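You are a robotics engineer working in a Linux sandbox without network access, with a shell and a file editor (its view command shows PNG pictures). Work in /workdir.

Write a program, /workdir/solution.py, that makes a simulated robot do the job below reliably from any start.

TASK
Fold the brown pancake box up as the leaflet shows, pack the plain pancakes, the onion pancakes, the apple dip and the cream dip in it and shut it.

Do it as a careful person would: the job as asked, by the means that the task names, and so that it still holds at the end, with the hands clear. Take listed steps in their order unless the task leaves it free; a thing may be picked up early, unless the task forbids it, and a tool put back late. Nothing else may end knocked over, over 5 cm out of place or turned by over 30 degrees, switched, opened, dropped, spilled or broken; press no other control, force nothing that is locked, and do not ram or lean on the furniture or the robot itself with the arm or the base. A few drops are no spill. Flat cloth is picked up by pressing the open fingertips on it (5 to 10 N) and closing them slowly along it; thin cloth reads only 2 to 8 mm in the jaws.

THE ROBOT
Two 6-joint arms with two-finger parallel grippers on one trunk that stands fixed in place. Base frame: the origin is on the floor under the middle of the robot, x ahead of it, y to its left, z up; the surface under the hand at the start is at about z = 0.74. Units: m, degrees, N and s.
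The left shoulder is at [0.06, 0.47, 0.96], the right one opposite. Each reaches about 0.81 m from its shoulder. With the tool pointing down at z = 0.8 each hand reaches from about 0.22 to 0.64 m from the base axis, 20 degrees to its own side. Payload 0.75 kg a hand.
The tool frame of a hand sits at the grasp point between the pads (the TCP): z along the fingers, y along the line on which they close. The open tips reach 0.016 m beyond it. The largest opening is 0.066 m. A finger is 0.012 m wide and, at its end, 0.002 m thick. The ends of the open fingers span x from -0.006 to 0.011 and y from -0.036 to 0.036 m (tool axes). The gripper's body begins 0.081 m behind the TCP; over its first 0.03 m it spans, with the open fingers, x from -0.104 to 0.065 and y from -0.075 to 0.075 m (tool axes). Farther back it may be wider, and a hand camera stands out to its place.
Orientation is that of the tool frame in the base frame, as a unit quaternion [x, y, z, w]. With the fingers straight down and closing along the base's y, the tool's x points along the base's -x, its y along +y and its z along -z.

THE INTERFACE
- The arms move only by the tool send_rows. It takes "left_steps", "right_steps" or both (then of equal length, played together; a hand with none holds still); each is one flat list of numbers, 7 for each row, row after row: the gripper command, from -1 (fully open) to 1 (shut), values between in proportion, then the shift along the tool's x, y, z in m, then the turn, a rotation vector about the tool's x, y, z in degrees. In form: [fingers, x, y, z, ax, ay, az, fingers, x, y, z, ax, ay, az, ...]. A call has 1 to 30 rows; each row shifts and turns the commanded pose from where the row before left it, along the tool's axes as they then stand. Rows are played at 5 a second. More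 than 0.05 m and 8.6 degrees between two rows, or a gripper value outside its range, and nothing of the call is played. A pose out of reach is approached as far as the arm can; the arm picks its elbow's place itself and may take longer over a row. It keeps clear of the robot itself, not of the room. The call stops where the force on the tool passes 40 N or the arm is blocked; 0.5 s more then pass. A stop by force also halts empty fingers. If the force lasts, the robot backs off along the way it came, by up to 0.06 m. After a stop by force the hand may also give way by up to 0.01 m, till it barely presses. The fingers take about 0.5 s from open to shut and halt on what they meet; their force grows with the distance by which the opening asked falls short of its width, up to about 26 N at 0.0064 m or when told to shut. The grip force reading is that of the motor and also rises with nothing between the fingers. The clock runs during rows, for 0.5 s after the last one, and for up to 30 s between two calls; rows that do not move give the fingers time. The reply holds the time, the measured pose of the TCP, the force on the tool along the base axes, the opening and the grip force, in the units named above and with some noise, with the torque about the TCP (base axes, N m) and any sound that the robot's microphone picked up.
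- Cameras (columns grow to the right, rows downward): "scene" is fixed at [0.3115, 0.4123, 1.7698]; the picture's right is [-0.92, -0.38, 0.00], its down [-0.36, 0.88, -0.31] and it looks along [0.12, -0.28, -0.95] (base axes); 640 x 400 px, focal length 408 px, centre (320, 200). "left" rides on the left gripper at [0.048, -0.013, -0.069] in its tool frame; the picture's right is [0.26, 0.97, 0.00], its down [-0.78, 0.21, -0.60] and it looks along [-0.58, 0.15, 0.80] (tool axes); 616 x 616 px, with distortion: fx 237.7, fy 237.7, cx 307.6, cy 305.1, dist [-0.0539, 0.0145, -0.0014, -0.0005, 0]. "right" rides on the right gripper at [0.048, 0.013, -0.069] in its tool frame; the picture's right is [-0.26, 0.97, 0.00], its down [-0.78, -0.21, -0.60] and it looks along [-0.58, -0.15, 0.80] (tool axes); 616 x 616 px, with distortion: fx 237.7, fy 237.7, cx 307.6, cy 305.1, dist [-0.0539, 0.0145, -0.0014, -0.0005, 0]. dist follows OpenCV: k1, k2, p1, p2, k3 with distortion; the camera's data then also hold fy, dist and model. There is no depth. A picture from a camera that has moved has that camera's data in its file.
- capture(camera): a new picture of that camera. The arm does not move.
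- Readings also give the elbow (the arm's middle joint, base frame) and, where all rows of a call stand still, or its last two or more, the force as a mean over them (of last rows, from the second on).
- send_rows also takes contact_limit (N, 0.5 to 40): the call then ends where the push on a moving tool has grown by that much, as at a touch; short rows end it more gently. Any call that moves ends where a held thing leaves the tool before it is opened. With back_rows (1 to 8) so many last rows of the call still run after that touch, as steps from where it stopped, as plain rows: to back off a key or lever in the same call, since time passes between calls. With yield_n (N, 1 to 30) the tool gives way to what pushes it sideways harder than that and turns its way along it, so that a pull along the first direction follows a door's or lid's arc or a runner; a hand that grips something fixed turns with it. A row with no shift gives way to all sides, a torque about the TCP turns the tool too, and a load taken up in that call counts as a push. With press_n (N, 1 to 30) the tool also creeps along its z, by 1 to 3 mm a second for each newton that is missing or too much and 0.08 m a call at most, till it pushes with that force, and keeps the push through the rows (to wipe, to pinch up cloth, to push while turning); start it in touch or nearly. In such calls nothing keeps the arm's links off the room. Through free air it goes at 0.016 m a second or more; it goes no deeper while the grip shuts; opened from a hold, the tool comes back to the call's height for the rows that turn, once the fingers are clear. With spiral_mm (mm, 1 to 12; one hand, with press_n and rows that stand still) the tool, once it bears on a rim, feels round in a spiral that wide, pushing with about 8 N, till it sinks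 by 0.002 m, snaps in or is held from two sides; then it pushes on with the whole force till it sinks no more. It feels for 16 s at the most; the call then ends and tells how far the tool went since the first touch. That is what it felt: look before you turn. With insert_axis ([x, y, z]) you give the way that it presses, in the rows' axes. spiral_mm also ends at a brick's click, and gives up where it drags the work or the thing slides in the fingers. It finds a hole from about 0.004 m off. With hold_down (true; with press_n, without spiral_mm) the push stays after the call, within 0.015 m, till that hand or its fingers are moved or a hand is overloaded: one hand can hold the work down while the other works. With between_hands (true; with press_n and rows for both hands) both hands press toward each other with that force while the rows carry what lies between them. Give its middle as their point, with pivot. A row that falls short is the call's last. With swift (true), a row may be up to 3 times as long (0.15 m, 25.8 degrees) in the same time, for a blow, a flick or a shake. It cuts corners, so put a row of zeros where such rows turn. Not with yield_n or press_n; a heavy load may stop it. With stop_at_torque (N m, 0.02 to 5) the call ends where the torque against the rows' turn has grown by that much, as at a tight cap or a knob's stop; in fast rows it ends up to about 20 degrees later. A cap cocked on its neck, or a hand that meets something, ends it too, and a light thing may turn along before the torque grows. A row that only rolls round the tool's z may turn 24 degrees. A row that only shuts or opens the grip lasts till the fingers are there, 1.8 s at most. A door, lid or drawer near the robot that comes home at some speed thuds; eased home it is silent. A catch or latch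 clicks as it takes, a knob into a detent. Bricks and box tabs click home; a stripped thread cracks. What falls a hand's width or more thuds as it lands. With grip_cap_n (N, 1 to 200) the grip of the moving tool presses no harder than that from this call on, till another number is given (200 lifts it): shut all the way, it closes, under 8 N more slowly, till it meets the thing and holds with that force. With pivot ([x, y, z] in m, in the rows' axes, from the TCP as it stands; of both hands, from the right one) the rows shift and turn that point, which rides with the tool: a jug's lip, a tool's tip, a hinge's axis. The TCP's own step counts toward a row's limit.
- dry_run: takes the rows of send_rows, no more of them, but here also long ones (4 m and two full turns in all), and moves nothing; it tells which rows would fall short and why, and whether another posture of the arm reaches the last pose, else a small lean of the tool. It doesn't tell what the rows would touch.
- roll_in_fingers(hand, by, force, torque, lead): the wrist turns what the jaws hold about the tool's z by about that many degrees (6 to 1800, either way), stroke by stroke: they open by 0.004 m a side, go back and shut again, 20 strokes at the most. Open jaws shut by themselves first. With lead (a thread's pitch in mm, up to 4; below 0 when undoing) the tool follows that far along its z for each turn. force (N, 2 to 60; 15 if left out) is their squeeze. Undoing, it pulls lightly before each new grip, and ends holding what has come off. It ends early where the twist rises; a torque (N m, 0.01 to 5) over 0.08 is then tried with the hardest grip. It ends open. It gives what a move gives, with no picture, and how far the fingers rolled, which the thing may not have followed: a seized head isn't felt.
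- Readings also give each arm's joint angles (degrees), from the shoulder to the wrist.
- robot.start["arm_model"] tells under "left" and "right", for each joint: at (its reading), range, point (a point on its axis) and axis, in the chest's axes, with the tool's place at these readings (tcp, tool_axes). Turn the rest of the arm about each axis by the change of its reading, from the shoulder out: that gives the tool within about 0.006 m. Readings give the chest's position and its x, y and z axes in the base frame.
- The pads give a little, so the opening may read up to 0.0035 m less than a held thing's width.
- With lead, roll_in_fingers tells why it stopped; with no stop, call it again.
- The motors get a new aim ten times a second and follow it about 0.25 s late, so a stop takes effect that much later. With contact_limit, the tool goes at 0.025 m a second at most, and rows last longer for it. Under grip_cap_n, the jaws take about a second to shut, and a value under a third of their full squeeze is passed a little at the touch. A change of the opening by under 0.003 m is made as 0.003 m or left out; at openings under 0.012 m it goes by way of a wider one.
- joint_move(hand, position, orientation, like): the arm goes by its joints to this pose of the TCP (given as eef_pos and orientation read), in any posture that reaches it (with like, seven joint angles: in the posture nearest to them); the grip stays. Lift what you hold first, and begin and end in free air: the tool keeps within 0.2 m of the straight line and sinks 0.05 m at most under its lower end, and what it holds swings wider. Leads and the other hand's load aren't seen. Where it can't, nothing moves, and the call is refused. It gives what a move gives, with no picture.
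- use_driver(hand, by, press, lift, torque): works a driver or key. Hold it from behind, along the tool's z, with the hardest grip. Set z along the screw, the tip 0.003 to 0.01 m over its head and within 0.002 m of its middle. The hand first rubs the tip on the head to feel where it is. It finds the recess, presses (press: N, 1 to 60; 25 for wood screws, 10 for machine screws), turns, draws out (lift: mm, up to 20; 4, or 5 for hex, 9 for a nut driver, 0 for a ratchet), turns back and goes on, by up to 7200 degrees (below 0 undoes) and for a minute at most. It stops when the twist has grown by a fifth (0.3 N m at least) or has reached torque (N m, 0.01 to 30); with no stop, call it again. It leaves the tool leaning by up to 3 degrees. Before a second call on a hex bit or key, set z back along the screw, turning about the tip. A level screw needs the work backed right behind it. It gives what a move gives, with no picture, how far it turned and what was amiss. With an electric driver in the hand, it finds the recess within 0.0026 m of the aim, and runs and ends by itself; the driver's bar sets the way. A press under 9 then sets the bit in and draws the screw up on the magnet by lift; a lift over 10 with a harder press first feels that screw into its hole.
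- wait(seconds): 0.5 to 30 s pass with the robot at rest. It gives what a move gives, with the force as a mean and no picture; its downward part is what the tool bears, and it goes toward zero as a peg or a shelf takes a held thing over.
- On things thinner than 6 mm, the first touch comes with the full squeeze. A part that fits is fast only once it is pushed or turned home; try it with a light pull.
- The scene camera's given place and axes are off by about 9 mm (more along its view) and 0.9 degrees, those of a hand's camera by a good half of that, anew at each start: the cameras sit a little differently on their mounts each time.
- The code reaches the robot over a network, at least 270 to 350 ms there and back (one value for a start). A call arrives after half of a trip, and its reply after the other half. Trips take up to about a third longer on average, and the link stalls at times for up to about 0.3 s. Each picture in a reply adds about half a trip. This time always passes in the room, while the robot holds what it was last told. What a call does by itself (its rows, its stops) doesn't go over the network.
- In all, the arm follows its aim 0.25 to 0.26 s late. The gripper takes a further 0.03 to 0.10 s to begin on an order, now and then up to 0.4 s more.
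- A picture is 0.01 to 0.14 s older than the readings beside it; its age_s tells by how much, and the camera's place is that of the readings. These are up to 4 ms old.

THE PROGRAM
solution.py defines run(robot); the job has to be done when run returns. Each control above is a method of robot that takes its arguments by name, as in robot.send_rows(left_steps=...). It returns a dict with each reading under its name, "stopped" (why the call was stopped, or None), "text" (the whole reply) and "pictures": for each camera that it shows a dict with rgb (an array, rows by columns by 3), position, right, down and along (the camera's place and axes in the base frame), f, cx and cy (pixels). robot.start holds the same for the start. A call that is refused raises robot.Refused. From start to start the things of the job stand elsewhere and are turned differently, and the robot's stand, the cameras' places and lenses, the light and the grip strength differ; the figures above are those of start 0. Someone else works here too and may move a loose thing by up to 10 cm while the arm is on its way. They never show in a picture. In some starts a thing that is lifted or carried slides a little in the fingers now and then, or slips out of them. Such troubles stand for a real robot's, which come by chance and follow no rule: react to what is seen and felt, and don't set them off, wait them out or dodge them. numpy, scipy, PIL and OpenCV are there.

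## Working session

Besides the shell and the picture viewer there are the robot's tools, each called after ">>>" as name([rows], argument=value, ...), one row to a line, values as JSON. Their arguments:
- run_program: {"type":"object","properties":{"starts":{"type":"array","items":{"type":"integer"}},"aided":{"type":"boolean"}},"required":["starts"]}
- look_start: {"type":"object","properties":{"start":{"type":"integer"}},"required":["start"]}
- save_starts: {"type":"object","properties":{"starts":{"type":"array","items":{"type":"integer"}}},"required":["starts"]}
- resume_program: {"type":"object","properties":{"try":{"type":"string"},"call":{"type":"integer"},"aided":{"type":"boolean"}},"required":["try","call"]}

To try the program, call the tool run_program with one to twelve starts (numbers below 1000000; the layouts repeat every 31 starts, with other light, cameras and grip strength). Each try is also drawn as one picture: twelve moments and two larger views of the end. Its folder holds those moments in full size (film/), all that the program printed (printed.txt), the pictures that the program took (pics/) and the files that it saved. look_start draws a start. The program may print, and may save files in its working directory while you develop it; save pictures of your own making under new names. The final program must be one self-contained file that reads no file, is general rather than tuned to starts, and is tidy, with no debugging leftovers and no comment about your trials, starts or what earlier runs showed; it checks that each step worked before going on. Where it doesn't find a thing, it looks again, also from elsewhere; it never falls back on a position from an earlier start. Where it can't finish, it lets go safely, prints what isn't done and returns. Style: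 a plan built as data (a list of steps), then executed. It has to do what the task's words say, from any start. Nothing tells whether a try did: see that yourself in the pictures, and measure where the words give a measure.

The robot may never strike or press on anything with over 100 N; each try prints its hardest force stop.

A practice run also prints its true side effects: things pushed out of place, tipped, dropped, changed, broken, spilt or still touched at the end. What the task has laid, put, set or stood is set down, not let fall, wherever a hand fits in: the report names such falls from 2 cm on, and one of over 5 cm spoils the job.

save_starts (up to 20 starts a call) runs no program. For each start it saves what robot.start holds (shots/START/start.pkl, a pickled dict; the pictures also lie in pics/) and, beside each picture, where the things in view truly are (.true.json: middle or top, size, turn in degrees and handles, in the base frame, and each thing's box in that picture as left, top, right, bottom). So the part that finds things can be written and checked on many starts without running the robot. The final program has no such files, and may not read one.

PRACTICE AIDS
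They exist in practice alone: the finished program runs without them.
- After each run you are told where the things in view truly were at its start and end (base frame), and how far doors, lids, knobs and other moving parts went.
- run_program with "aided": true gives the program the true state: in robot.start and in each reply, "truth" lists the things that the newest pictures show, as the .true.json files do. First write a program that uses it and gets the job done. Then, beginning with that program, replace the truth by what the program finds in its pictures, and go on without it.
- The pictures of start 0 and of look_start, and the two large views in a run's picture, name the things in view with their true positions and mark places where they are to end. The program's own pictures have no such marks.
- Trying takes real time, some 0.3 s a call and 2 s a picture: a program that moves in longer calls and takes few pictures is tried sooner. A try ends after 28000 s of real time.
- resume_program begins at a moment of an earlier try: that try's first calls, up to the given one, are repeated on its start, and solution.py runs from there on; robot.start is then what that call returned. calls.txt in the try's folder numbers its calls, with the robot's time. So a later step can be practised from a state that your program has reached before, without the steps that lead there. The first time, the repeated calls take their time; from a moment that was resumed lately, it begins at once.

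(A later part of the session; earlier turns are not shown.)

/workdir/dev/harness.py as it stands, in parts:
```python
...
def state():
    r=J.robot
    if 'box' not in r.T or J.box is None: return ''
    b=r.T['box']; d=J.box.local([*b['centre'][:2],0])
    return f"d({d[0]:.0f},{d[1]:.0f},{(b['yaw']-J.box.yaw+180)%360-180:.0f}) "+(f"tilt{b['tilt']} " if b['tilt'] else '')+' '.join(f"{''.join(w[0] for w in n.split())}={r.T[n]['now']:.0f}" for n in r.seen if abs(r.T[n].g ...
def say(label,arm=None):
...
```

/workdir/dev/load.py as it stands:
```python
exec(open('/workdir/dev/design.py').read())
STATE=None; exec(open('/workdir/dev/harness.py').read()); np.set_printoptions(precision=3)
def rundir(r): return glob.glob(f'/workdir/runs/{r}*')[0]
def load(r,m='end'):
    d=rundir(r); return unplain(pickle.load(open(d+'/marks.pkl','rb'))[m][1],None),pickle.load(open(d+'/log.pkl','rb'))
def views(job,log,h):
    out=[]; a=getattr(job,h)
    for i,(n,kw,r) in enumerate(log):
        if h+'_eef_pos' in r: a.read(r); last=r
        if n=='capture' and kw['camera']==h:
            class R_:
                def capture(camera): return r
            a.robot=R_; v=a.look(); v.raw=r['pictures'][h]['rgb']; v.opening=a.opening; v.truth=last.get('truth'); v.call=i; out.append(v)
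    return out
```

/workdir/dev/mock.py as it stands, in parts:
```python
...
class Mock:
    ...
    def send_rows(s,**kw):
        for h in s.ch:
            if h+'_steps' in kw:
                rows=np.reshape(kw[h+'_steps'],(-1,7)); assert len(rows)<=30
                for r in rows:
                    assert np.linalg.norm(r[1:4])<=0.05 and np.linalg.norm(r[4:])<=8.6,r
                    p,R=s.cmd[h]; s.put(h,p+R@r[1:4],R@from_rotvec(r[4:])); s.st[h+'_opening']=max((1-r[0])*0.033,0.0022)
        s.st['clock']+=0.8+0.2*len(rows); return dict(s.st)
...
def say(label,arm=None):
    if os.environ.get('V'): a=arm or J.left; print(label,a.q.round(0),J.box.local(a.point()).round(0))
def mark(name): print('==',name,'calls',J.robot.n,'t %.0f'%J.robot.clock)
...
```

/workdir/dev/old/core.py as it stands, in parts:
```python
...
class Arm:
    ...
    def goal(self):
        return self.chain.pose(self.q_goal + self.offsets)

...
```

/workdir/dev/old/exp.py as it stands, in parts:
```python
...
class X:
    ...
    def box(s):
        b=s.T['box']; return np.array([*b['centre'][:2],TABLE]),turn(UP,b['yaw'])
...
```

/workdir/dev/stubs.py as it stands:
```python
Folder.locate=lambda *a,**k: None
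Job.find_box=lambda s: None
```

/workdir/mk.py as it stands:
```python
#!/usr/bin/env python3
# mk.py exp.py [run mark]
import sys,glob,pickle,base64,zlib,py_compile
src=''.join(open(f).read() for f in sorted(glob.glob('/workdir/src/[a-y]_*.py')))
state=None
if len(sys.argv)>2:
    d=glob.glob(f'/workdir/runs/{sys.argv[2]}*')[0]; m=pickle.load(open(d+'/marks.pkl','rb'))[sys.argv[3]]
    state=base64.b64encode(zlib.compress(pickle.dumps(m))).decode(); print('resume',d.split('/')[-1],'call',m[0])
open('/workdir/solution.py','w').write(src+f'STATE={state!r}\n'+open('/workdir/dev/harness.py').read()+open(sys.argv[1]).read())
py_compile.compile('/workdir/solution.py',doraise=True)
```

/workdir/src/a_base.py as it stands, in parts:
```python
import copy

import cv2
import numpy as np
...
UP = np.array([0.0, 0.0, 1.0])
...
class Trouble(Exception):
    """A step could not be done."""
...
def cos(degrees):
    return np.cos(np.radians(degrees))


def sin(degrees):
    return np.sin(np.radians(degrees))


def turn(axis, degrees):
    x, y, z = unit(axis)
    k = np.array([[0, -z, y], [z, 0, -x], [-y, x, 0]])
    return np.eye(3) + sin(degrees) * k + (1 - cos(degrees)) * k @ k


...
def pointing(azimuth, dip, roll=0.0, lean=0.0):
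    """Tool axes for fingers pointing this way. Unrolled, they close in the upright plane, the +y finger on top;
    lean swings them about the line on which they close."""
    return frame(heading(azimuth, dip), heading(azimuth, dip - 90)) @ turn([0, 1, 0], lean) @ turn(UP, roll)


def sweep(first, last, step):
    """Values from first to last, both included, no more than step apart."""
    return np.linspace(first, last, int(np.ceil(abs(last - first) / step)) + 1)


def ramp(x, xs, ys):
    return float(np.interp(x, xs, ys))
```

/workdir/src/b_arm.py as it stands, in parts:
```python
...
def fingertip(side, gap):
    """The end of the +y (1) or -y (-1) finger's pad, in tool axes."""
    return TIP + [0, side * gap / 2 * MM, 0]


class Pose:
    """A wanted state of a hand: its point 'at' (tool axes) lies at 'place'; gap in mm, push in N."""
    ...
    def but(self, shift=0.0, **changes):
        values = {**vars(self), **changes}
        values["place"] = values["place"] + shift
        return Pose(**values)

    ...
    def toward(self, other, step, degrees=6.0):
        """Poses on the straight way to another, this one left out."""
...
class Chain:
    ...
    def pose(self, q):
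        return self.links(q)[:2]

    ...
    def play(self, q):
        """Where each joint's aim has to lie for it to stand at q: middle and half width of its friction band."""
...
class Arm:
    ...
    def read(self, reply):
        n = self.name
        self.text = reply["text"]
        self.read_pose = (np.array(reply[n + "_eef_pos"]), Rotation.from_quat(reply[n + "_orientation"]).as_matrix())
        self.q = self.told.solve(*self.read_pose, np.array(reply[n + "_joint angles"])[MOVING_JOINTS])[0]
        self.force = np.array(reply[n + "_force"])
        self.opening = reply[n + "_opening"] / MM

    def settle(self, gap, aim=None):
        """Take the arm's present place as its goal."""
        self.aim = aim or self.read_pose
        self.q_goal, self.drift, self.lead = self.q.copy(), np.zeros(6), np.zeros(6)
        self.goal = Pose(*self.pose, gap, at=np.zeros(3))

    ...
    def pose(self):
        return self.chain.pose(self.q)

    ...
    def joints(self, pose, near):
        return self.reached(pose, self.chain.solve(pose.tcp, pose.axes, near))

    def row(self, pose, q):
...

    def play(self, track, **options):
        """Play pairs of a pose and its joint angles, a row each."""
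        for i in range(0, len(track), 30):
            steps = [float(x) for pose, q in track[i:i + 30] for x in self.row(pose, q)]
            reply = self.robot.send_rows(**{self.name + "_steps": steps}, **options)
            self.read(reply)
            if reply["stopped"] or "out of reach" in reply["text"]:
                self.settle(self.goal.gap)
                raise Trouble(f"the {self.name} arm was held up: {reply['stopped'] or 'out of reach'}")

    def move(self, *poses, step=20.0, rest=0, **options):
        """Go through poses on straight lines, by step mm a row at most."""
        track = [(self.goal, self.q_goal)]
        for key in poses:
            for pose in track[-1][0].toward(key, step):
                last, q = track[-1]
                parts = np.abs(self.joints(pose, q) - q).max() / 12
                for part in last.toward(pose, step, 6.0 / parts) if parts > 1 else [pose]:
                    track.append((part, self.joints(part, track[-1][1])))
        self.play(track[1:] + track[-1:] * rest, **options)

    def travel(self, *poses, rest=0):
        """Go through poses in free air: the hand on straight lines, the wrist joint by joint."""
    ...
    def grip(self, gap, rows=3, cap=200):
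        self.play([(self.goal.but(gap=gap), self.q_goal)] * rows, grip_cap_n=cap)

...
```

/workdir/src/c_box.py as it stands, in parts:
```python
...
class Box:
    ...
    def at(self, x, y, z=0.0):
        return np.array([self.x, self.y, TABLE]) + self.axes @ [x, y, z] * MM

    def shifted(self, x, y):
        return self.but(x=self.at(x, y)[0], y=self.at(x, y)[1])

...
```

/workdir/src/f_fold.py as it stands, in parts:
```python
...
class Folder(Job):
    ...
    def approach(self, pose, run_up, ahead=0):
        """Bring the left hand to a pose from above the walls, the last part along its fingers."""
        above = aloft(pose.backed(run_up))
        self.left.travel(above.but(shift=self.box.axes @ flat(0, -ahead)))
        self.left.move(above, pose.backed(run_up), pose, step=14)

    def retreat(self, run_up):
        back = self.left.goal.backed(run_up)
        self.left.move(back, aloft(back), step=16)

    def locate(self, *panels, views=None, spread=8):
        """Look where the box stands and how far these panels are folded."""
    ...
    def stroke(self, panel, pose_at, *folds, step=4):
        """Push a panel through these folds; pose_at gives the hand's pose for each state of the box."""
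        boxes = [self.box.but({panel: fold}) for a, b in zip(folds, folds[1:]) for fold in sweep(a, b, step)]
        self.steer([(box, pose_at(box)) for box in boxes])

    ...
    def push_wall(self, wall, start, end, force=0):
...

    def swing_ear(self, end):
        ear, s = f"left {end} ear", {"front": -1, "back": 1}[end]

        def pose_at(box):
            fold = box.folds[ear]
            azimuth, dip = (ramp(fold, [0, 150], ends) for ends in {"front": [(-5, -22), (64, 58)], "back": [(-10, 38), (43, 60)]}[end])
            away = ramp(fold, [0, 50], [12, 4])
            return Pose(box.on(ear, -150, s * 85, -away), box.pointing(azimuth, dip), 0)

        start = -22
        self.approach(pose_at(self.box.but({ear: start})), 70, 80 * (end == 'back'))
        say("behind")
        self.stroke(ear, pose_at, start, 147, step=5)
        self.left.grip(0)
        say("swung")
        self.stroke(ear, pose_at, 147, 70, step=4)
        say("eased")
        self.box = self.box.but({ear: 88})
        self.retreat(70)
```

View /workdir/runs/038_start13/pics/191_left.png

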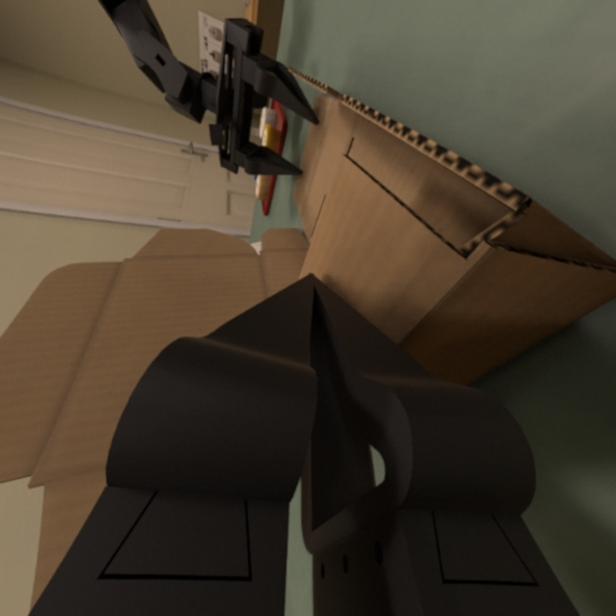

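View /workdir/runs/038_start13/film.png

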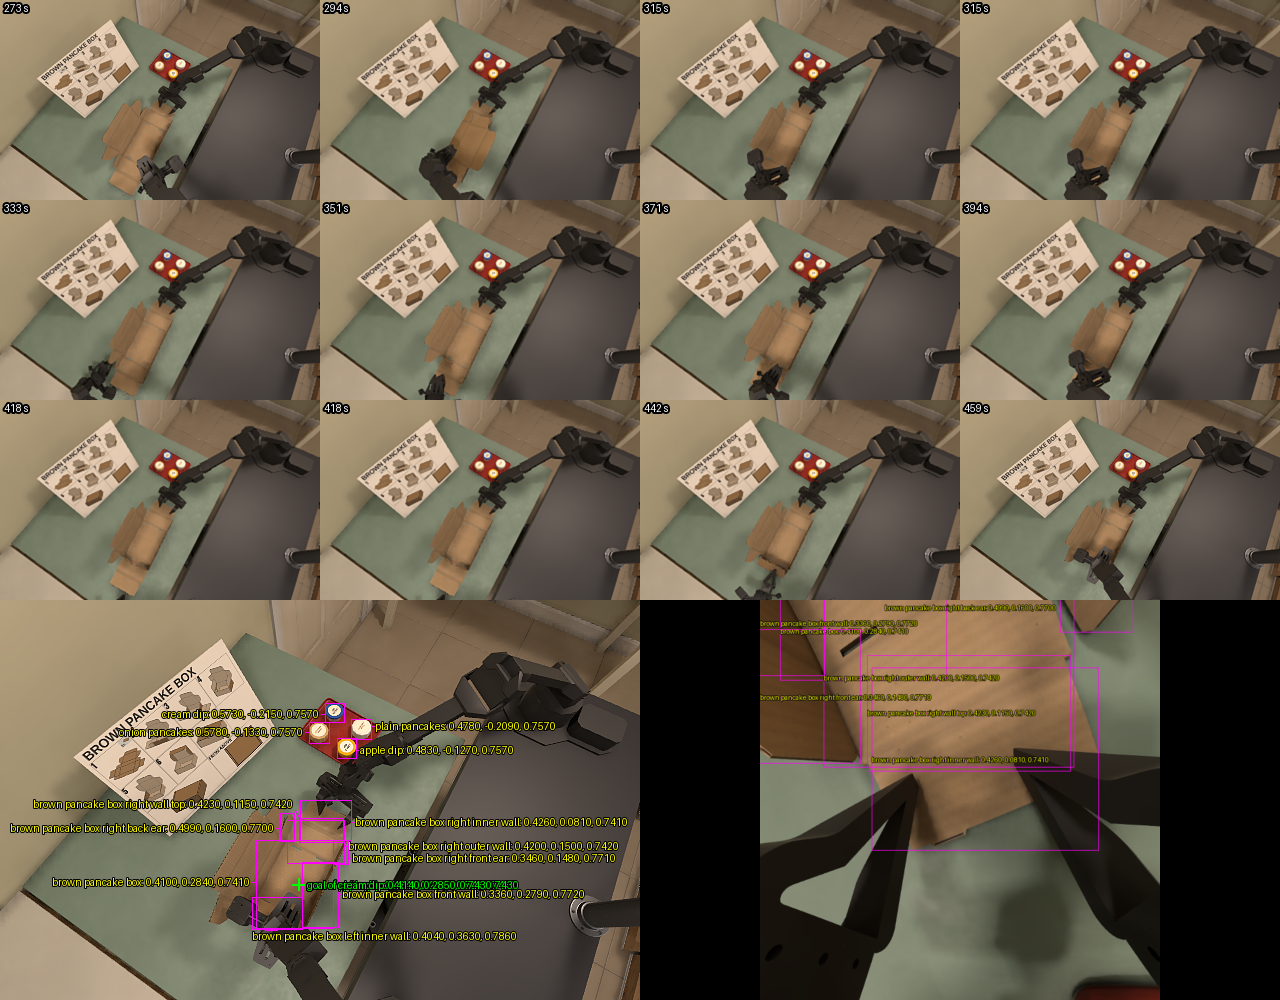

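```bash
cd /workdir; python3 - <<'E'
import pickle,numpy as np
for run,b in (('038',137),('035',95)):
  L=pickle.load(open(f'runs/{run}_start13/log.pkl','rb'))
  for i,(n,kw,r) in enumerate(L):
    T={t['name'].replace('brown pancake box','').strip():t for t in r.get('truth',[])}
    if b+i<125: continue
    o=[]
    for k in ('left back ear','right back ear','left front ear','right front ear'):
        if k in T:
            a=np.array(T[k]['axis']); o.append(f"{k[0]}{k.split()[1][0]}:{np.degrees(np.arctan2(abs(a[2]),abs(np.hypot(a[0],a[1])))):.1f}")
    print(run,b+i,' '.join(o),{''.join(w[0] for w in k.split()):round(T[k]['now']) for k in ('back wall','front wall','left outer wall','left wall top','left inner wall','left back ear','left front ear') if k in T})
E
```

```text
038 137 rb:85.4 lf:85.4 rf:85.4 {'bw': 85, 'fw': 85, 'lfe': 82}
038 138 rb:85.4 rf:85.4 {'low': 0, 'lwt': 0, 'liw': 21}
038 139 lb:85.4 rb:85.4 lf:85.4 rf:85.4 {'low': 0, 'lwt': 0, 'liw': 21, 'lbe': 79, 'lfe': 82}
038 140 lb:85.4 rb:85.4 lf:85.4 rf:85.4 {'low': 0, 'lwt': 0, 'liw': 21, 'lbe': 79, 'lfe': 82}
038 141 lb:78.6 lf:80.3 rf:80.3 {'low': 92, 'lwt': 8, 'liw': 27, 'lbe': 104, 'lfe': 108}
038 142 lb:80.2 lf:82.5 rf:82.5 {'low': 92, 'lwt': 12, 'liw': 41, 'lbe': 102, 'lfe': 106}
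038 143 lb:80.2 lf:82.5 rf:82.5 {'fw': 82, 'low': 92, 'lwt': 15, 'liw': 54, 'lbe': 101, 'lfe': 105}
038 144 lb:80.2 lf:82.5 rf:82.5 {'fw': 82, 'low': 92, 'lwt': 16, 'liw': 65, 'lbe': 100, 'lfe': 102}
038 145 lb:80.2 lf:82.5 rf:82.5 {'fw': 82, 'low': 92, 'lwt': 26, 'liw': 54, 'lbe': 103, 'lfe': 107}
038 146 lb:80.2 lf:82.5 rf:82.5 {'fw': 82, 'low': 92, 'lwt': 51, 'liw': 37, 'lbe': 102, 'lfe': 107}
038 147 lb:80.2 lf:82.5 rf:82.5 {'fw': 82, 'low': 92, 'lwt': 65, 'liw': 27, 'lbe': 102, 'lfe': 105}
038 148 lb:80.8 lf:82.5 rf:82.5 {'fw': 82, 'low': 92, 'lwt': 68, 'liw': 22, 'lbe': 102, 'lfe': 106}
038 149 lb:80.8 lf:82.5 rf:82.5 {'fw': 82, 'low': 92, 'lwt': 69, 'liw': 20, 'lbe': 103, 'lfe': 106}
038 150 lb:80.8 lf:82.5 rf:82.5 {'fw': 82, 'low': 92, 'lwt': 70, 'liw': 19, 'lbe': 103, 'lfe': 106}
038 151 lb:81.4 lf:82.5 rf:82.5 {'low': 52, 'lwt': 38, 'liw': 32, 'lbe': 81, 'lfe': 82}
038 152 lb:80.8 rb:80.8 lf:82.5 rf:82.5 {'low': 47, 'lwt': 38, 'liw': 32, 'lbe': 79, 'lfe': 82}
038 153 lb:80.8 rb:80.8 lf:82.5 rf:82.5 {'low': 51, 'lwt': 44, 'liw': 37, 'lbe': 80, 'lfe': 82}
038 154 lb:79.0 rb:79.0 lf:81.4 rf:81.4 {'low': 65, 'lwt': 45, 'liw': 38, 'lbe': 83, 'lfe': 84}
038 155 lb:78.4 rb:78.4 lf:80.8 rf:80.8 {'low': 80, 'lwt': 43, 'liw': 36, 'lbe': 87, 'lfe': 88}
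038 156 lb:78.5 lf:80.8 rf:80.8 {'fw': 81, 'low': 88, 'lwt': 47, 'liw': 39, 'lbe': 90, 'lfe': 89}
038 157 lb:79.0 lf:80.8 rf:80.8 {'fw': 81, 'low': 91, 'lwt': 53, 'liw': 56, 'lbe': 96, 'lfe': 94}
038 158 lb:79.6 lf:80.8 rf:80.8 {'fw': 81, 'low': 91, 'lwt': 48, 'liw': 78, 'lbe': 94, 'lfe': 93}
038 159 lb:80.2 lf:80.8 rf:80.8 {'fw': 81, 'low': 89, 'lwt': 46, 'liw': 94, 'lbe': 90, 'lfe': 90}
035 125 lb:88.3 rb:88.3 rf:81.4 {'low': 0, 'liw': 21, 'lbe': 79}
035 126 lb:88.9 rb:88.9 rf:81.4 {'liw': 21, 'lbe': 79}
035 127 lb:85.4 rb:85.4 rf:81.4 {'lbe': 79}
035 128 rb:85.4 rf:81.4 {'bw': 85, 'fw': 81, 'liw': 21}
035 129 lb:85.4 rb:85.4 lf:81.4 rf:81.4 {'liw': 21, 'lbe': 79, 'lfe': 82}
035 130 lb:85.4 rb:85.4 lf:81.4 rf:81.4 {'fw': 81, 'lbe': 79, 'lfe': 82}
035 131 lb:85.4 rb:85.4 lf:81.4 rf:81.4 {'fw': 81, 'lbe': 79, 'lfe': 82}
035 132 rb:85.4 lf:81.4 rf:81.4 {'bw': 85, 'fw': 81, 'lfe': 82}
035 133 rb:85.4 lf:81.4 rf:81.4 {'bw': 85, 'fw': 81, 'lfe': 82}
035 134 rb:85.4 lf:87.1 rf:87.1 {'bw': 85, 'fw': 87, 'lfe': 82}
035 135 rb:85.4 lf:86.6 rf:86.6 {'bw': 85, 'fw': 86, 'lfe': 82}
035 136 rb:85.4 lf:85.4 rf:85.4 {'bw': 85, 'fw': 85, 'lfe': 82}
035 137 rb:85.4 lf:85.4 rf:85.4 {'bw': 85, 'fw': 85, 'lfe': 82}
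035 138 rb:85.4 rf:85.4 {'low': 0, 'lwt': 0, 'liw': 21}
035 139 lb:85.4 rb:85.4 lf:85.4 rf:85.4 {'low': 0, 'lwt': 0, 'liw': 21, 'lbe': 79, 'lfe': 82}
035 140 lb:85.4 rb:85.4 lf:85.4 rf:85.4 {'low': 0, 'lwt': 0, 'liw': 21, 'lbe': 79, 'lfe': 82}
035 141 lb:85.4 rb:85.4 lf:85.4 rf:85.4 {'low': 0, 'lwt': 6, 'liw': 35, 'lbe': 79, 'lfe': 82}
035 142 lb:85.4 rb:85.4 lf:85.4 rf:85.4 {'low': 6, 'lwt': 11, 'liw': 46, 'lbe': 79, 'lfe': 82}
035 143 lb:84.7 rb:84.7 lf:85.1 rf:85.1 {'low': 21, 'lwt': 13, 'liw': 51, 'lbe': 79, 'lfe': 82}
035 144 lb:81.9 lf:84.2 rf:84.2 {'low': 51, 'lwt': 12, 'liw': 49, 'lbe': 81, 'lfe': 82}
035 145 lb:80.2 lf:82.5 rf:82.5 {'low': 82, 'lwt': 10, 'liw': 44, 'lbe': 88, 'lfe': 88}
035 146 lb:80.2 rb:80.2 lf:82.5 rf:82.5 {'low': 89, 'lwt': 11, 'liw': 50, 'lbe': 89, 'lfe': 90}
035 147 lb:80.2 lf:82.5 rf:82.5 {'fw': 82, 'low': 90, 'lwt': 14, 'liw': 75, 'lbe': 90, 'lfe': 90}
035 148 lb:80.2 lf:82.5 rf:82.5 {'fw': 82, 'low': 90, 'lwt': 14, 'liw': 75, 'lbe': 90, 'lfe': 90}
035 149 lb:80.2 lf:82.5 rf:82.5 {'fw': 82, 'low': 90, 'lwt': 12, 'liw': 99, 'lbe': 90, 'lfe': 90}
035 150 lb:80.2 lf:82.5 rf:82.5 {'fw': 82, 'low': 90, 'lwt': 11, 'liw': 116, 'lbe': 90, 'lfe': 90}
035 151 lb:80.2 lf:82.5 rf:82.5 {'fw': 82, 'low': 89, 'lwt': 11, 'liw': 116, 'lbe': 90, 'lfe': 90}
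035 152 lb:80.2 lf:82.5 rf:82.5 {'fw': 82, 'low': 90, 'lwt': 12, 'liw': 127, 'lbe': 90, 'lfe': 90}
035 153 lb:81.4 lf:82.5 rf:82.5 {'fw': 82, 'low': 90, 'lwt': 25, 'liw': 125, 'lbe': 90, 'lfe': 90}
035 154 lb:81.4 lf:82.5 rf:82.5 {'fw': 82, 'low': 90, 'lwt': 25, 'liw': 125, 'lbe': 90, 'lfe': 90}
035 155 lb:81.9 lf:82.5 rf:82.5 {'fw': 83, 'low': 90, 'lwt': 38, 'liw': 124, 'lbe': 90, 'lfe': 90}
035 156 lb:82.5 lf:83.1 rf:83.1 {'fw': 83, 'low': 90, 'lwt': 53, 'liw': 122, 'lbe': 90, 'lfe': 90}
035 157 lb:83.1 lf:83.1 rf:83.1 {'fw': 83, 'low': 90, 'lwt': 58, 'liw': 121, 'lbe': 90, 'lfe': 90}
035 158 lb:83.1 lf:83.1 rf:83.1 {'fw': 83, 'low': 90, 'lwt': 59, 'liw': 121, 'lbe': 90, 'lfe': 90}
035 159 lb:83.1 lf:83.1 rf:83.1 {'fw': 83, 'low': 90, 'lwt': 48, 'liw': 116, 'lbe': 90, 'lfe': 90}
035 160 rb:83.1 lf:83.1 rf:83.1 {'low': 52, 'lwt': 29, 'liw': 73, 'lfe': 82}
035 161 rb:83.1 lf:83.1 rf:83.1 {'low': 52, 'lwt': 29, 'liw': 73, 'lfe': 82}
```

```bash
cd /workdir; python3 - <<'E'
import re
s=open('src/b_arm.py').read()
old=s[s.index('    def play(self, track, **options):'):s.index('    def move(self, *poses')]
new='''    def play(self, track, **options):
        """Play pairs of a pose and its joint angles, a row each. What leaves the fingers does not end the move."""
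        while track:
            steps = [float(x) for pose, q in track[:30] for x in self.row(pose, q)]
            reply = self.robot.send_rows(**{self.name + "_steps": steps}, **options)
            self.read(reply)
            slip = re.search(r"row (\\d+).*left the tool", reply["stopped"] or "")
            if slip:
                pose, *later = track[min(int(slip[1]), len(track)) - 1:]
                self.settle(pose[0].gap)
                track = [(part, self.joints(part, pose[1])) for part in self.goal.toward(pose[0], 10)] + later
            elif reply["stopped"] or "out of reach" in reply["text"]:
                self.settle(self.goal.gap)
                raise Trouble(f"the {self.name} arm was held up: {reply['stopped'] or 'out of reach'}")
            else:
                track = track[30:]

'''
s=s.replace(old,new); open('src/b_arm.py','w').write(s)
s=open('src/a_base.py').read().replace('import copy\n','import copy\nimport re\n'); open('src/a_base.py','w').write(s)
s=open('src/f_fold.py').read()
s=s.replace('def swing_ear(self, end):','def swing_ear(self, end, most=160):').replace('self.stroke(ear, pose_at, start, 147, step=5)','self.stroke(ear, pose_at, start, most, step=5)').replace('self.stroke(ear, pose_at, 147, 70, step=4)','self.stroke(ear, pose_at, most, 75, step=4)').replace('self.box = self.box.but({ear: 88})','self.box = self.box.but({ear: 91})')
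open('src/f_fold.py','w').write(s)
s=open('dev/harness.py').read()
s=s.replace("""    b=r.T['box']; d=""","""    W=''
    for w in ('back','front'):
        for n in (f'left {w} ear',f'right {w} ear'):
            if n in r.seen and f'{w} wall' not in r.seen:
                a=np.array(r.T[n]['axis'])@turn(UP,r.T['box']['yaw']); a=a*np.sign(a[2]+1e-9); W+=f"{w[0]}w~{np.degrees(np.arctan2(a[2],a[1]*(1 if w=='back' else -1))):.0f} "; break
    b=r.T['box']; d=""").replace("""else '')+' '.join(f"{''""","""else '')+W+' '.join(f"{''""")
open('dev/harness.py','w').write(s)
E
cat > ex/h.py <<'E'
def look(j,*p):
    j.left.travel(Pose(j.box.at(-110,-90,160),j.box.pointing(60,80,0),66),rest=1); j.locate(*p)
def fork(j,bx,bz,dip,gap,y=-20,lean=10):
    return Pose(j.box.at(bx,y,bz),j.box.pointing(0,dip,180,lean),gap,fingertip(-1,gap))
def arc(c,r,a): return (c[0]-r*cos(a),c[1]+r*sin(a))
def side(j):
    L=j.left; O=(-103.3,1.5)
    j.approach(fork(j,-245,10,42,0),30)
    L.move(fork(j,-224,13,42,0),step=6)
    L.move(*[fork(j,*arc(O,ramp(a,[6,15,30],[121,114,106]),a),ramp(a,[50,94],[42,34]),0) for a in sweep(6,94,4)]); say('raised')
    for bx,bz,dip in [(-80,100,28),(-69,93,20),(-64,83,16),(-63,77,16)]:
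        L.move(fork(j,bx,bz,dip,0),step=4,rest=1); say(f'over {bx} {bz}')
    mark('over')
    for bx,bz,f in [(-62,75,8),(-61,74,14),(-60,72,20)]:
        L.move(fork(j,bx,bz,16,0).but(push=-UP*f),step=3,rest=1); say(f'iron {bx} {bz} {f}')
    L.move(fork(j,-59,76,16,0),fork(j,-75,90,16,0),fork(j,-120,100,20,0),step=5); say('off')
    L.move(fork(j,-150,115,28,66),step=10); say('open'); mark('ironed')
    for ax,az,dip,gap in [(-145,38,30,66),(-125,42,35,66),(-112,45,45,62),(-105.5,45,55,55),(-105.5,40,68,47),(-105.5,36,78,41),(-105.5,33,85,34),(-105.5,30,90,26),(-105.5,28,90,18),(-105.5,26,90,10)]:
        L.move(fork(j,ax+gap*sin(dip),az+gap*cos(dip),dip,gap),step=5,rest=1); say(f'roll {ax} {az} {gap}')
    L.grip(0); say('squeezed'); L.look(); mark('squeezed')
    L.grip(30); say('open'); j.retreat(60); say('off')
def main(j):
    j.swing_ear('back'); j.swing_ear('front'); mark('swung')
    j.push_wall('back wall',72,93); look(j,'front wall','back wall','left inner'); j.push_wall('front wall',72,93)
    mark('ears'); side(j)
E
python3 dev/mock.py ex/h.py 035_start13 back; ./mk.py ex/h.py 035 back
```

```text
  ! l swing_ear:194/stroke:149 lid:8(rail@37/38) left back ear:7(finger@37/38) left wing:5(cam@37/38) Q5 16
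  ! l swing_ear:195 lid:8(rail@0/3) left back ear:7(finger@0/3) left wing:5(cam@0/3) Q5 16
  ! l swing_ear:197/stroke:149 lid:8(rail@0/23) left back ear:7(finger@0/23) left wing:5(cam@0/23) Q5 16
  ! l swing_ear:192/approach:44 guard:4(d405@8/9)
  ! l swing_ear:194/stroke:149 left front ear:3(finger@37/38) guard:4(d405@0/38) left back ear:5(finger@33/38) front wall:6(finger@37/38)
  ! l swing_ear:195 front wall:6(finger@0/3) left front ear:3(finger@0/3)
  ! l swing_ear:197/stroke:149 front wall:6(finger@0/23) left front ear:3(finger@0/23) left back ear:5(finger@5/23)
== swung calls 15 t 55
== ears calls 29 t 91
== over calls 37 t 111
  ! l side:15 left front ear:8(finger@1/3)
  ! l side:15 left front ear:6(finger@1/3)
  ! l side:15 left front ear:4(finger@1/3)
  ! l side:16 left front ear:5(finger@0/19)
== ironed calls 42 t 122
  ! l side:19  Q5 19
  ! l side:19  Q5 19
  ! l side:19 left front ear:7(finger@0/2)
  ! l side:20 left front ear:4(finger@0/3)
== squeezed calls 54 t 140
== end calls 56 t 144
resume 035_start13 call 107
```

>>> resume_program(try="035_start13", call=107, aided=true)

```text
start 13: the program ran to its end; ended at 469 s after 58 calls; force stops 0; side effects: cake box right inner is still touched; picture: runs/039_start13/film.png
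truly, at the start (base frame, m): brown pancake box middle [0.341, 0.166, 0.741], turned -86.0 degrees; plain pancakes middle [0.478, -0.209, 0.757], turned 86.0 degrees; brown pancake box inside top [0.345, 0.166, 0.743], turned -86.0 degrees; onion pancakes middle [0.578, -0.133, 0.757], turned 86.0 degrees; apple dip middle [0.483, -0.127, 0.757], turned 86.0 degrees; cream dip middle [0.573, -0.215, 0.757], turned 86.0 degrees; brown pancake box right front ear middle [0.251, 0.028, 0.741], turned to -0.0 degrees (shut 90.0, open 0.0); brown pancake box front wall middle [0.241, 0.159, 0.741], turned to 0.0 degrees (shut 90.0, open 0.0); brown pancake box right outer wall middle [0.35, 0.031, 0.741], turned to 0.0 degrees (shut 90.0, open 0.0); brown pancake box right wall top middle [0.352, -0.004, 0.741], turned to 0.0 degrees (shut 90.0, open 0.0); small red tray middle [0.528, -0.171, 0.746], turned 86.0 degrees; brown pancake box right inner wall middle [0.355, -0.038, 0.741], turned to 0.0 degrees (shut 90.0, open 0.0); brown pancake box right back ear middle [0.449, 0.042, 0.741], turned to 0.0 degrees (shut 90.0, open 0.0); brown pancake box back wall middle [0.441, 0.172, 0.741], turned to -0.0 degrees (shut 90.0, open 0.0); brown pancake box left front ear middle [0.233, 0.29, 0.741], turned to -0.0 degrees (shut 90.0, open 0.0); brown pancake box left outer wall middle [0.332, 0.3, 0.741], turned to 0.0 degrees (shut 90.0, open 0.0)
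truly, at the end (base frame, m): brown pancake box middle [0.405, 0.293, 0.742], turned -86.0 degrees; plain pancakes middle [0.478, -0.209, 0.757], turned 86.0 degrees; brown pancake box inside top [0.409, 0.293, 0.743], turned -86.0 degrees; onion pancakes middle [0.578, -0.133, 0.757], turned 86.0 degrees; apple dip middle [0.483, -0.127, 0.757], turned 86.0 degrees; cream dip middle [0.573, -0.215, 0.757], turned 86.0 degrees; brown pancake box right inner wall middle [0.418, 0.089, 0.741], turned to 0.1 degrees (shut 90.0, open 0.0); brown pancake box right wall top middle [0.416, 0.124, 0.742], turned to 0.1 degrees (shut 90.0, open 0.0); brown pancake box left inner wall middle [0.398, 0.409, 0.816], turned to 38.1 degrees (shut 90.0, open 0.0); brown pancake box right outer wall middle [0.413, 0.158, 0.742], turned to -0.3 degrees (shut 90.0, open 0.0); brown pancake box left wall top middle [0.396, 0.435, 0.794], turned to 54.0 degrees (shut 90.0, open 0.0); brown pancake box left front ear middle [0.358, 0.391, 0.774], turned to 88.6 degrees (shut 90.0, open 0.0); brown pancake box left lid wing middle [0.477, 0.414, 0.873], turned to 1.4 degrees (shut 90.0, open 0.0); brown pancake box right front ear middle [0.341, 0.158, 0.772], turned to -1.0 degrees (shut 90.0, open 0.0); brown pancake box left outer wall middle [0.397, 0.416, 0.766], turned to 51.3 degrees (shut 90.0, open 0.0); brown pancake box right back ear middle [0.49, 0.168, 0.771], turned to -9.5 degrees (shut 90.0, open 0.0)
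truly, parts that move: brown pancake box right front ear turns from 90 (shut) to 0 (open) degrees: -0 at the start, -13.6 to 0.9 on the way, -1 at the end; brown pancake box front wall turns from 90 (shut) to 0 (open) degrees: 0 at the start, 0 to 142.7 on the way, 85.5 at the end; brown pancake box right outer wall turns from 90 (shut) to 0 (open) degrees: 0 at the start, -1.7 to 2 on the way, -0.3 at the end; brown pancake box right wall top turns from 90 (shut) to 0 (open) degrees: 0 at the start, -0.2 to 3 on the way, 0.1 at the end; brown pancake box right inner wall turns from 90 (shut) to 0 (open) degrees: 0 at the start, -0.1 to 2.6 on the way, 0.1 at the end; brown pancake box right back ear turns from 90 (shut) to 0 (open) degrees: 0 at the start, -22 to 0.9 on the way, -9.5 at the end; brown pancake box back wall turns from 90 (shut) to 0 (open) degrees: -0 at the start, -0 to 146.9 on the way, 85.2 at the end; brown pancake box left front ear turns from 90 (shut) to 0 (open) degrees: -0 at the start, -13.6 to 162.2 on the way, 88.6 at the end
-60,-17,73) e(0.5,2.8,-0.7) F(-1,0,21) op0.0 | d(8,13,1) bw~84 liw=30 lwt=57 lfe=105 low=92 lbe=104 fw=84
#148 iron -60 72 20 l(-60,-17,71) e(0.4,2.8,-1.3) F(-3,0,26) op0.0 | d(8,13,1) bw~84 liw=21 lwt=79 lfe=101 low=91 lbe=101 fw=84
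#149 off l(-118,-21,96) e(1.5,-1.1,-4.1) F(0,-1,-8) op0.0 | d(8,13,1) bw~84 fw~84 liw=29 lwt=41 lfe=90 low=52 lbe=86
#150 open l(-148,-20,112) e(2.1,-0.3,-3.0) F(0,-1,-8) op65.9 | d(8,13,1) bw~84 fw~84 liw=29 lwt=40 low=48 lfe=90 lbe=86 rbe=-10
== ironed #150 t=444 d(8,13,1) bw~84 fw~84 liw=29 lwt=40 low=48 lfe=90 lbe=86 rbe=-10
#151 roll -145 38 66 l(-111,-21,93) e(0.9,-1.4,-1.7) F(-2,2,4) op65.9 | d(8,13,1) bw~84 fw~84 lwt=47 liw=32 low=52 lfe=90 lbe=86 rbe=-10
#152 roll -125 42 66 l(-85,-21,92) e(2.0,-1.0,-3.7) F(-4,6,-8) op65.9 | d(8,13,1) bw~84 fw~84 lwt=49 liw=33 lfe=90 low=66 lbe=86
#153 roll -112 45 62 l(-68,-20,86) e(0.4,-0.2,-2.6) F(-3,7,-9) op62.4 | d(8,12,1) bw~84 fw~84 lwt=48 liw=33 lfe=90 low=78 lbe=88
#154 roll -105.5 45 55 l(-59,-20,74) e(1.6,0.1,-2.3) F(-1,8,-6) op54.7 | d(8,12,1) bw~84 lwt=52 liw=34 lfe=90 low=88 lbe=89 fw=84
#155 roll -105.5 40 47 l(-59,-21,55) e(3.1,-0.6,-2.4) F(-1,-0,-4) op46.1 | d(8,12,1) bw~84 lwt=68 liw=43 lfe=90 low=90 lbe=90 fw=84
#156 roll -105.5 36 41 l(-62,-20,44) e(3.4,-0.4,-0.8) F(-4,-7,5) op40.3 | d(8,12,1) bw~84 lwt=77 lfe=90 liw=50 low=90 lbe=90 fw=84
#157 roll -105.5 33 34 l(-69,-20,35) e(2.7,-0.2,-1.0) F(-3,-5,5) op32.5 | d(8,12,1) bw~85 lfe=90 lwt=87 liw=56 low=90 lbe=90 fw=85
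#158 STOP stopped in row 3 (left hand): the held thing left the tool; the commanded pose is now the measured one
#159 roll -105.5 30 26 l(-77,-18,33) e(2.4,1.8,3.4) F(3,5,-9) op24.6 | d(8,13,1) tilt1 bw~85 lfe=90 liw=63 low=89 lwt=93 lbe=90 fw=85
#160 roll -105.5 28 18 l(-84,-16,32) e(4.0,3.6,4.2) F(3,3,2) op20.2 | d(7,15,1) tilt1 bw~85 lfe=90 liw=67 low=89 lwt=95 lbe=90 fw=86
#161 roll -105.5 26 10 l(-91,-16,31) e(4.5,3.7,4.8) F(2,0,5) op19.3 | d(4,15,-0) bw~85 lfe=90 liw=69 low=89 lwt=94 lbe=90 fw=86
#162 squeezed l(-91,-16,31) e(4.4,3.6,4.6) F(1,-0,5) op19.2 | d(4,15,-0) bw~85 lfe=90 liw=70 low=89 lwt=93 lbe=90 fw=86
== squeezed #163 t=464 d(4,15,-0) bw~85 lfe=90 liw=70 low=89 lwt=93 lbe=90 fw=86
#164 open l(-92,-16,31) e(3.3,4.0,4.7) F(1,2,5) op30.4 | d(2,15,-0) bw~85 lfe=89 liw=63 lwt=91 low=89 lbe=89 fw=86
#165 off l(-94,-28,119) e(1.7,2.3,3.8) F(1,2,-7) op30.9 | d(-1,7,1) bw~85 fw~85 liw=38 lwt=54 lfe=89 low=51 rbe=-10
== end #165 t=469 d(-1,7,1) bw~85 fw~85 liw=38 lwt=54 lfe=89 low=51 rbe=-10
```

```bash
cd /workdir; head -42 runs/039_start13/printed.txt | cut -c1-190; ls runs/039_start13/pics
```

```text
#110 behind l(-139,102,12) e(2.7,-0.3,-2.1) F(-2,1,4) op0.0 | d(6,8,0) bw~85 fw~85 lbe=-3 liw=21 rbe=-10
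#113 swung l(-54,47,18) e(1.3,-2.0,-2.4) F(-3,-7,4) op0.0 | d(6,8,0) lbe=156 bw=78 rbe=-10 fw=85
#114 eased l(-117,22,22) e(0.8,-2.2,-0.9) F(1,-7,4) op0.0 | d(6,8,0) bw~78 fw~85 lbe=86 liw=21 rbe=-10
#117 behind l(-140,-102,15) e(1.0,-1.3,-0.6) F(-1,1,4) op0.0 | d(6,8,0) bw~78 liw=21 rbe=-10 fw=85
#120 swung l(-55,-48,18) e(-0.0,-0.5,-0.9) F(-0,8,-7) op0.0 | d(6,10,-1) bw~78 lfe=162 fw=79 lbe=86 rbe=-10
#121 eased l(-117,-25,17) e(1.7,-1.5,-3.2) F(-0,9,-7) op0.0 | d(6,10,-1) bw~78 fw~79 lfe=90 lbe=86 liw=21 rbe=-10
== swung #122 t=374 d(6,10,-1) bw~78 fw~79 lfe=90 rbe=-10 lbe=86 liw=21
#124 behind l(-132,121,133) e(2.6,-1.8,-1.5) F(-3,14,-6) op0.0 | d(6,10,-1) bw~78 fw~79 rbe=-10 lbe=86
#125 bent l(-133,71,142) e(2.1,-1.1,-2.8) F(-3,13,-6) op0.0 | d(6,10,-1) bw~92 fw~79 llw=2 rbe=-10 lbe=86 l=2 liw=21
#127 eased l(-133,117,134) e(2.2,-1.9,-2.1) F(3,-11,2) op0.0 | d(6,10,-1) bw~85 fw~79 rbe=-10 lbe=86
locate [-1.66  2.13 -1.6   0.91 -3.34 -4.31] [0.25 0.3  0.1  1.04 0.66 5.39] 152 {'front wall': 88, 'back wall': 83, 'left inner': 25}
#133 behind l(59,-98,60) e(4.1,-0.3,-0.4) F(1,-0,4) op44.0 | d(8,11,1) fw=79 rbe=-10 lfe=90 bw=85
#134 bent l(58,-69,48) e(2.7,-0.7,-2.4) F(0,-1,1) op44.2 | d(8,11,1) fw=84 rbe=-10 bw=85 lfe=90
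#136 eased l(57,-86,58) e(2.4,1.5,-2.3) F(7,8,-5) op44.0 | d(8,11,1) fw=85 rbe=-10 bw=85 lfe=90
== ears #137 t=412 d(8,11,1) fw=85 rbe=-10 lfe=90 bw=85
#141 raised l(-97,-19,105) e(-0.7,0.9,-2.6) F(-3,2,4) op0.0 | d(9,11,1) tilt7 bw~85 fw~85 riw=3 lwt=2 liw=22 rwt=3 low=86 lfe=90 row=2 lbe=89
#142 over -80 100 l(-88,-18,97) e(-7.7,1.8,-2.8) F(-10,-4,7) op0.0 | d(9,12,1) tilt6 bw~84 fw~84 lwt=12 liw=23 rwt=3 low=93 lfe=134 row=2 lbe=134
#143 over -69 93 l(-72,-18,91) e(-3.3,1.9,-1.6) F(-2,-5,6) op0.0 | d(8,13,1) bw~84 fw~84 liw=41 lwt=12 lfe=109 low=92 lbe=109
#144 over -64 83 l(-67,-18,83) e(-2.9,2.1,-0.5) F(-1,-5,8) op0.0 | d(8,13,1) bw~84 liw=52 lwt=18 lfe=106 low=92 lbe=106 fw=84
#145 over -63 77 l(-64,-17,77) e(-0.9,2.6,-0.3) F(-5,-3,7) op0.0 | d(8,13,1) bw~84 liw=60 lwt=21 lfe=106 low=92 lbe=105 fw=84
== over #145 t=433 d(8,13,1) bw~84 liw=60 lwt=21 lfe=106 low=92 lbe=105 fw=84
#146 iron -62 75 8 l(-62,-17,75) e(0.3,2.9,-0.2) F(-1,-3,20) op0.0 | d(8,13,1) bw~84 liw=39 lwt=42 lfe=106 low=92 lbe=105 fw=84
#147 iron -61 74 14 l(-60,-17,73) e(0.5,2.8,-0.7) F(-1,0,21) op0.0 | d(8,13,1) bw~84 liw=30 lwt=57 lfe=105 low=92 lbe=104 fw=84
#148 iron -60 72 20 l(-60,-17,71) e(0.4,2.8,-1.3) F(-3,0,26) op0.0 | d(8,13,1) bw~84 liw=21 lwt=79 lfe=101 low=91 lbe=101 fw=84
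#149 off l(-118,-21,96) e(1.5,-1.1,-4.1) F(0,-1,-8) op0.0 | d(8,13,1) bw~84 fw~84 liw=29 lwt=41 lfe=90 low=52 lbe=86
#150 open l(-148,-20,112) e(2.1,-0.3,-3.0) F(0,-1,-8) op65.9 | d(8,13,1) bw~84 fw~84 liw=29 lwt=40 low=48 lfe=90 lbe=86 rbe=-10
== ironed #150 t=444 d(8,13,1) bw~84 fw~84 liw=29 lwt=40 low=48 lfe=90 lbe=86 rbe=-10
#151 roll -145 38 66 l(-111,-21,93) e(0.9,-1.4,-1.7) F(-2,2,4) op65.9 | d(8,13,1) bw~84 fw~84 lwt=47 liw=32 low=52 lfe=90 lbe=86 rbe=-10
#152 roll -125 42 66 l(-85,-21,92) e(2.0,-1.0,-3.7) F(-4,6,-8) op65.9 | d(8,13,1) bw~84 fw~84 lwt=49 liw=33 lfe=90 low=66 lbe=86
#153 roll -112 45 62 l(-68,-20,86) e(0.4,-0.2,-2.6) F(-3,7,-9) op62.4 | d(8,12,1) bw~84 fw~84 lwt=48 liw=33 lfe=90 low=78 lbe=88
#154 roll -105.5 45 55 l(-59,-20,74) e(1.6,0.1,-2.3) F(-1,8,-6) op54.7 | d(8,12,1) bw~84 lwt=52 liw=34 lfe=90 low=88 lbe=89 fw=84
#155 roll -105.5 40 47 l(-59,-21,55) e(3.1,-0.6,-2.4) F(-1,-0,-4) op46.1 | d(8,12,1) bw~84 lwt=68 liw=43 lfe=90 low=90 lbe=90 fw=84
#156 roll -105.5 36 41 l(-62,-20,44) e(3.4,-0.4,-0.8) F(-4,-7,5) op40.3 | d(8,12,1) bw~84 lwt=77 lfe=90 liw=50 low=90 lbe=90 fw=84
#157 roll -105.5 33 34 l(-69,-20,35) e(2.7,-0.2,-1.0) F(-3,-5,5) op32.5 | d(8,12,1) bw~85 lfe=90 lwt=87 liw=56 low=90 lbe=90 fw=85
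#158 STOP stopped in row 3 (left hand): the held thing left the tool; the commanded pose is now the measured one
#159 roll -105.5 30 26 l(-77,-18,33) e(2.4,1.8,3.4) F(3,5,-9) op24.6 | d(8,13,1) tilt1 bw~85 lfe=90 liw=63 low=89 lwt=93 lbe=90 fw=85
#160 roll -105.5 28 18 l(-84,-16,32) e(4.0,3.6,4.2) F(3,3,2) op20.2 | d(7,15,1) tilt1 bw~85 lfe=90 liw=67 low=89 lwt=95 lbe=90 fw=86
#161 roll -105.5 26 10 l(-91,-16,31) e(4.5,3.7,4.8) F(2,0,5) op19.3 | d(4,15,-0) bw~85 lfe=90 liw=69 low=89 lwt=94 lbe=90 fw=86
#162 squeezed l(-91,-16,31) e(4.4,3.6,4.6) F(1,-0,5) op19.2 | d(4,15,-0) bw~85 lfe=90 liw=70 low=89 lwt=93 lbe=90 fw=86
== squeezed #163 t=464 d(4,15,-0) bw~85 lfe=90 liw=70 low=89 lwt=93 lbe=90 fw=86
#164 open l(-92,-16,31) e(3.3,4.0,4.7) F(1,2,5) op30.4 | d(2,15,-0) bw~85 lfe=89 liw=63 lwt=91 low=89 lbe=89 fw=86
#165 off l(-94,-28,119) e(1.7,2.3,3.8) F(1,2,-7) op30.9 | d(-1,7,1) bw~85 fw~85 liw=38 lwt=54 lfe=89 low=51 rbe=-10
138_left.json
138_left.png
166_left.json
166_left.png
200_left.json
200_left.png
```

```bash
cd /workdir
cat > ex/i.py <<'E'
def fork(j,bx,bz,dip,gap=None,y=-20,lean=10):
    if gap is None: gap=min(66,(bx+105.3)/sin(dip) if dip<90 else (bx+105.3)*sin(dip)+(bz-65)*cos(dip))
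    return Pose(j.box.at(bx,y,bz),j.box.pointing(0,dip,180,lean),gap,fingertip(-1,gap))
def main(j):
    L=j.left; j.box=j.box.shifted(3,3)
    L.move(fork(j,-112,95,30,66),fork(j,-87,96,35,66),fork(j,-66,88,45,63),step=6); say('in')
    for p in [(-57,75,58),(-53,60,74),(-57,43,90),(-66,31,101),(-76,25,108)]:
        L.move(fork(j,*p),step=4); say(f'roll {p}')
    mark('rolled')
    for p in [(-83,27.3,108),(-89,29.2,108),(-95,31.2,108)]:
        L.move(fork(j,*p),step=2,rest=1); say(f'close {p}')
    L.grip(0,rows=4,cap=10); say('squeezed'); mark('squeezed')
    for k in range(3):
        L.move(L.goal.but(shift=-UP*0.002,push=-UP*5*(k+1)),step=1,rest=1); say(f'down {k}')
    L.look(); mark('down')
    L.grip(0,rows=3); say('hard')
    L.move(L.goal.but(shift=-UP*0.003,push=-UP*20),step=1,rest=1); say('down')
    L.move(L.goal.but(push=(0,0,0),gap=26),step=1,rest=1); say('open')
    L.grip(40); say('open'); j.retreat(60); say('off')
E
python3 dev/mock.py ex/i.py 039_start13 ironed; ./mk.py ex/i.py 039 ironed
```

```text
== rolled calls 6 t 12
== squeezed calls 10 t 18
  ! l  left front ear:8(finger@1/3)
  ! l  left front ear:6(finger@1/3)
== down calls 14 t 22
  ! l  left front ear:6(finger@0/3)
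  ! l  left front ear:4(finger@2/4)
  ! l  left front ear:3(finger@0/5)
== end calls 19 t 31
resume 039_start13 call 150
```

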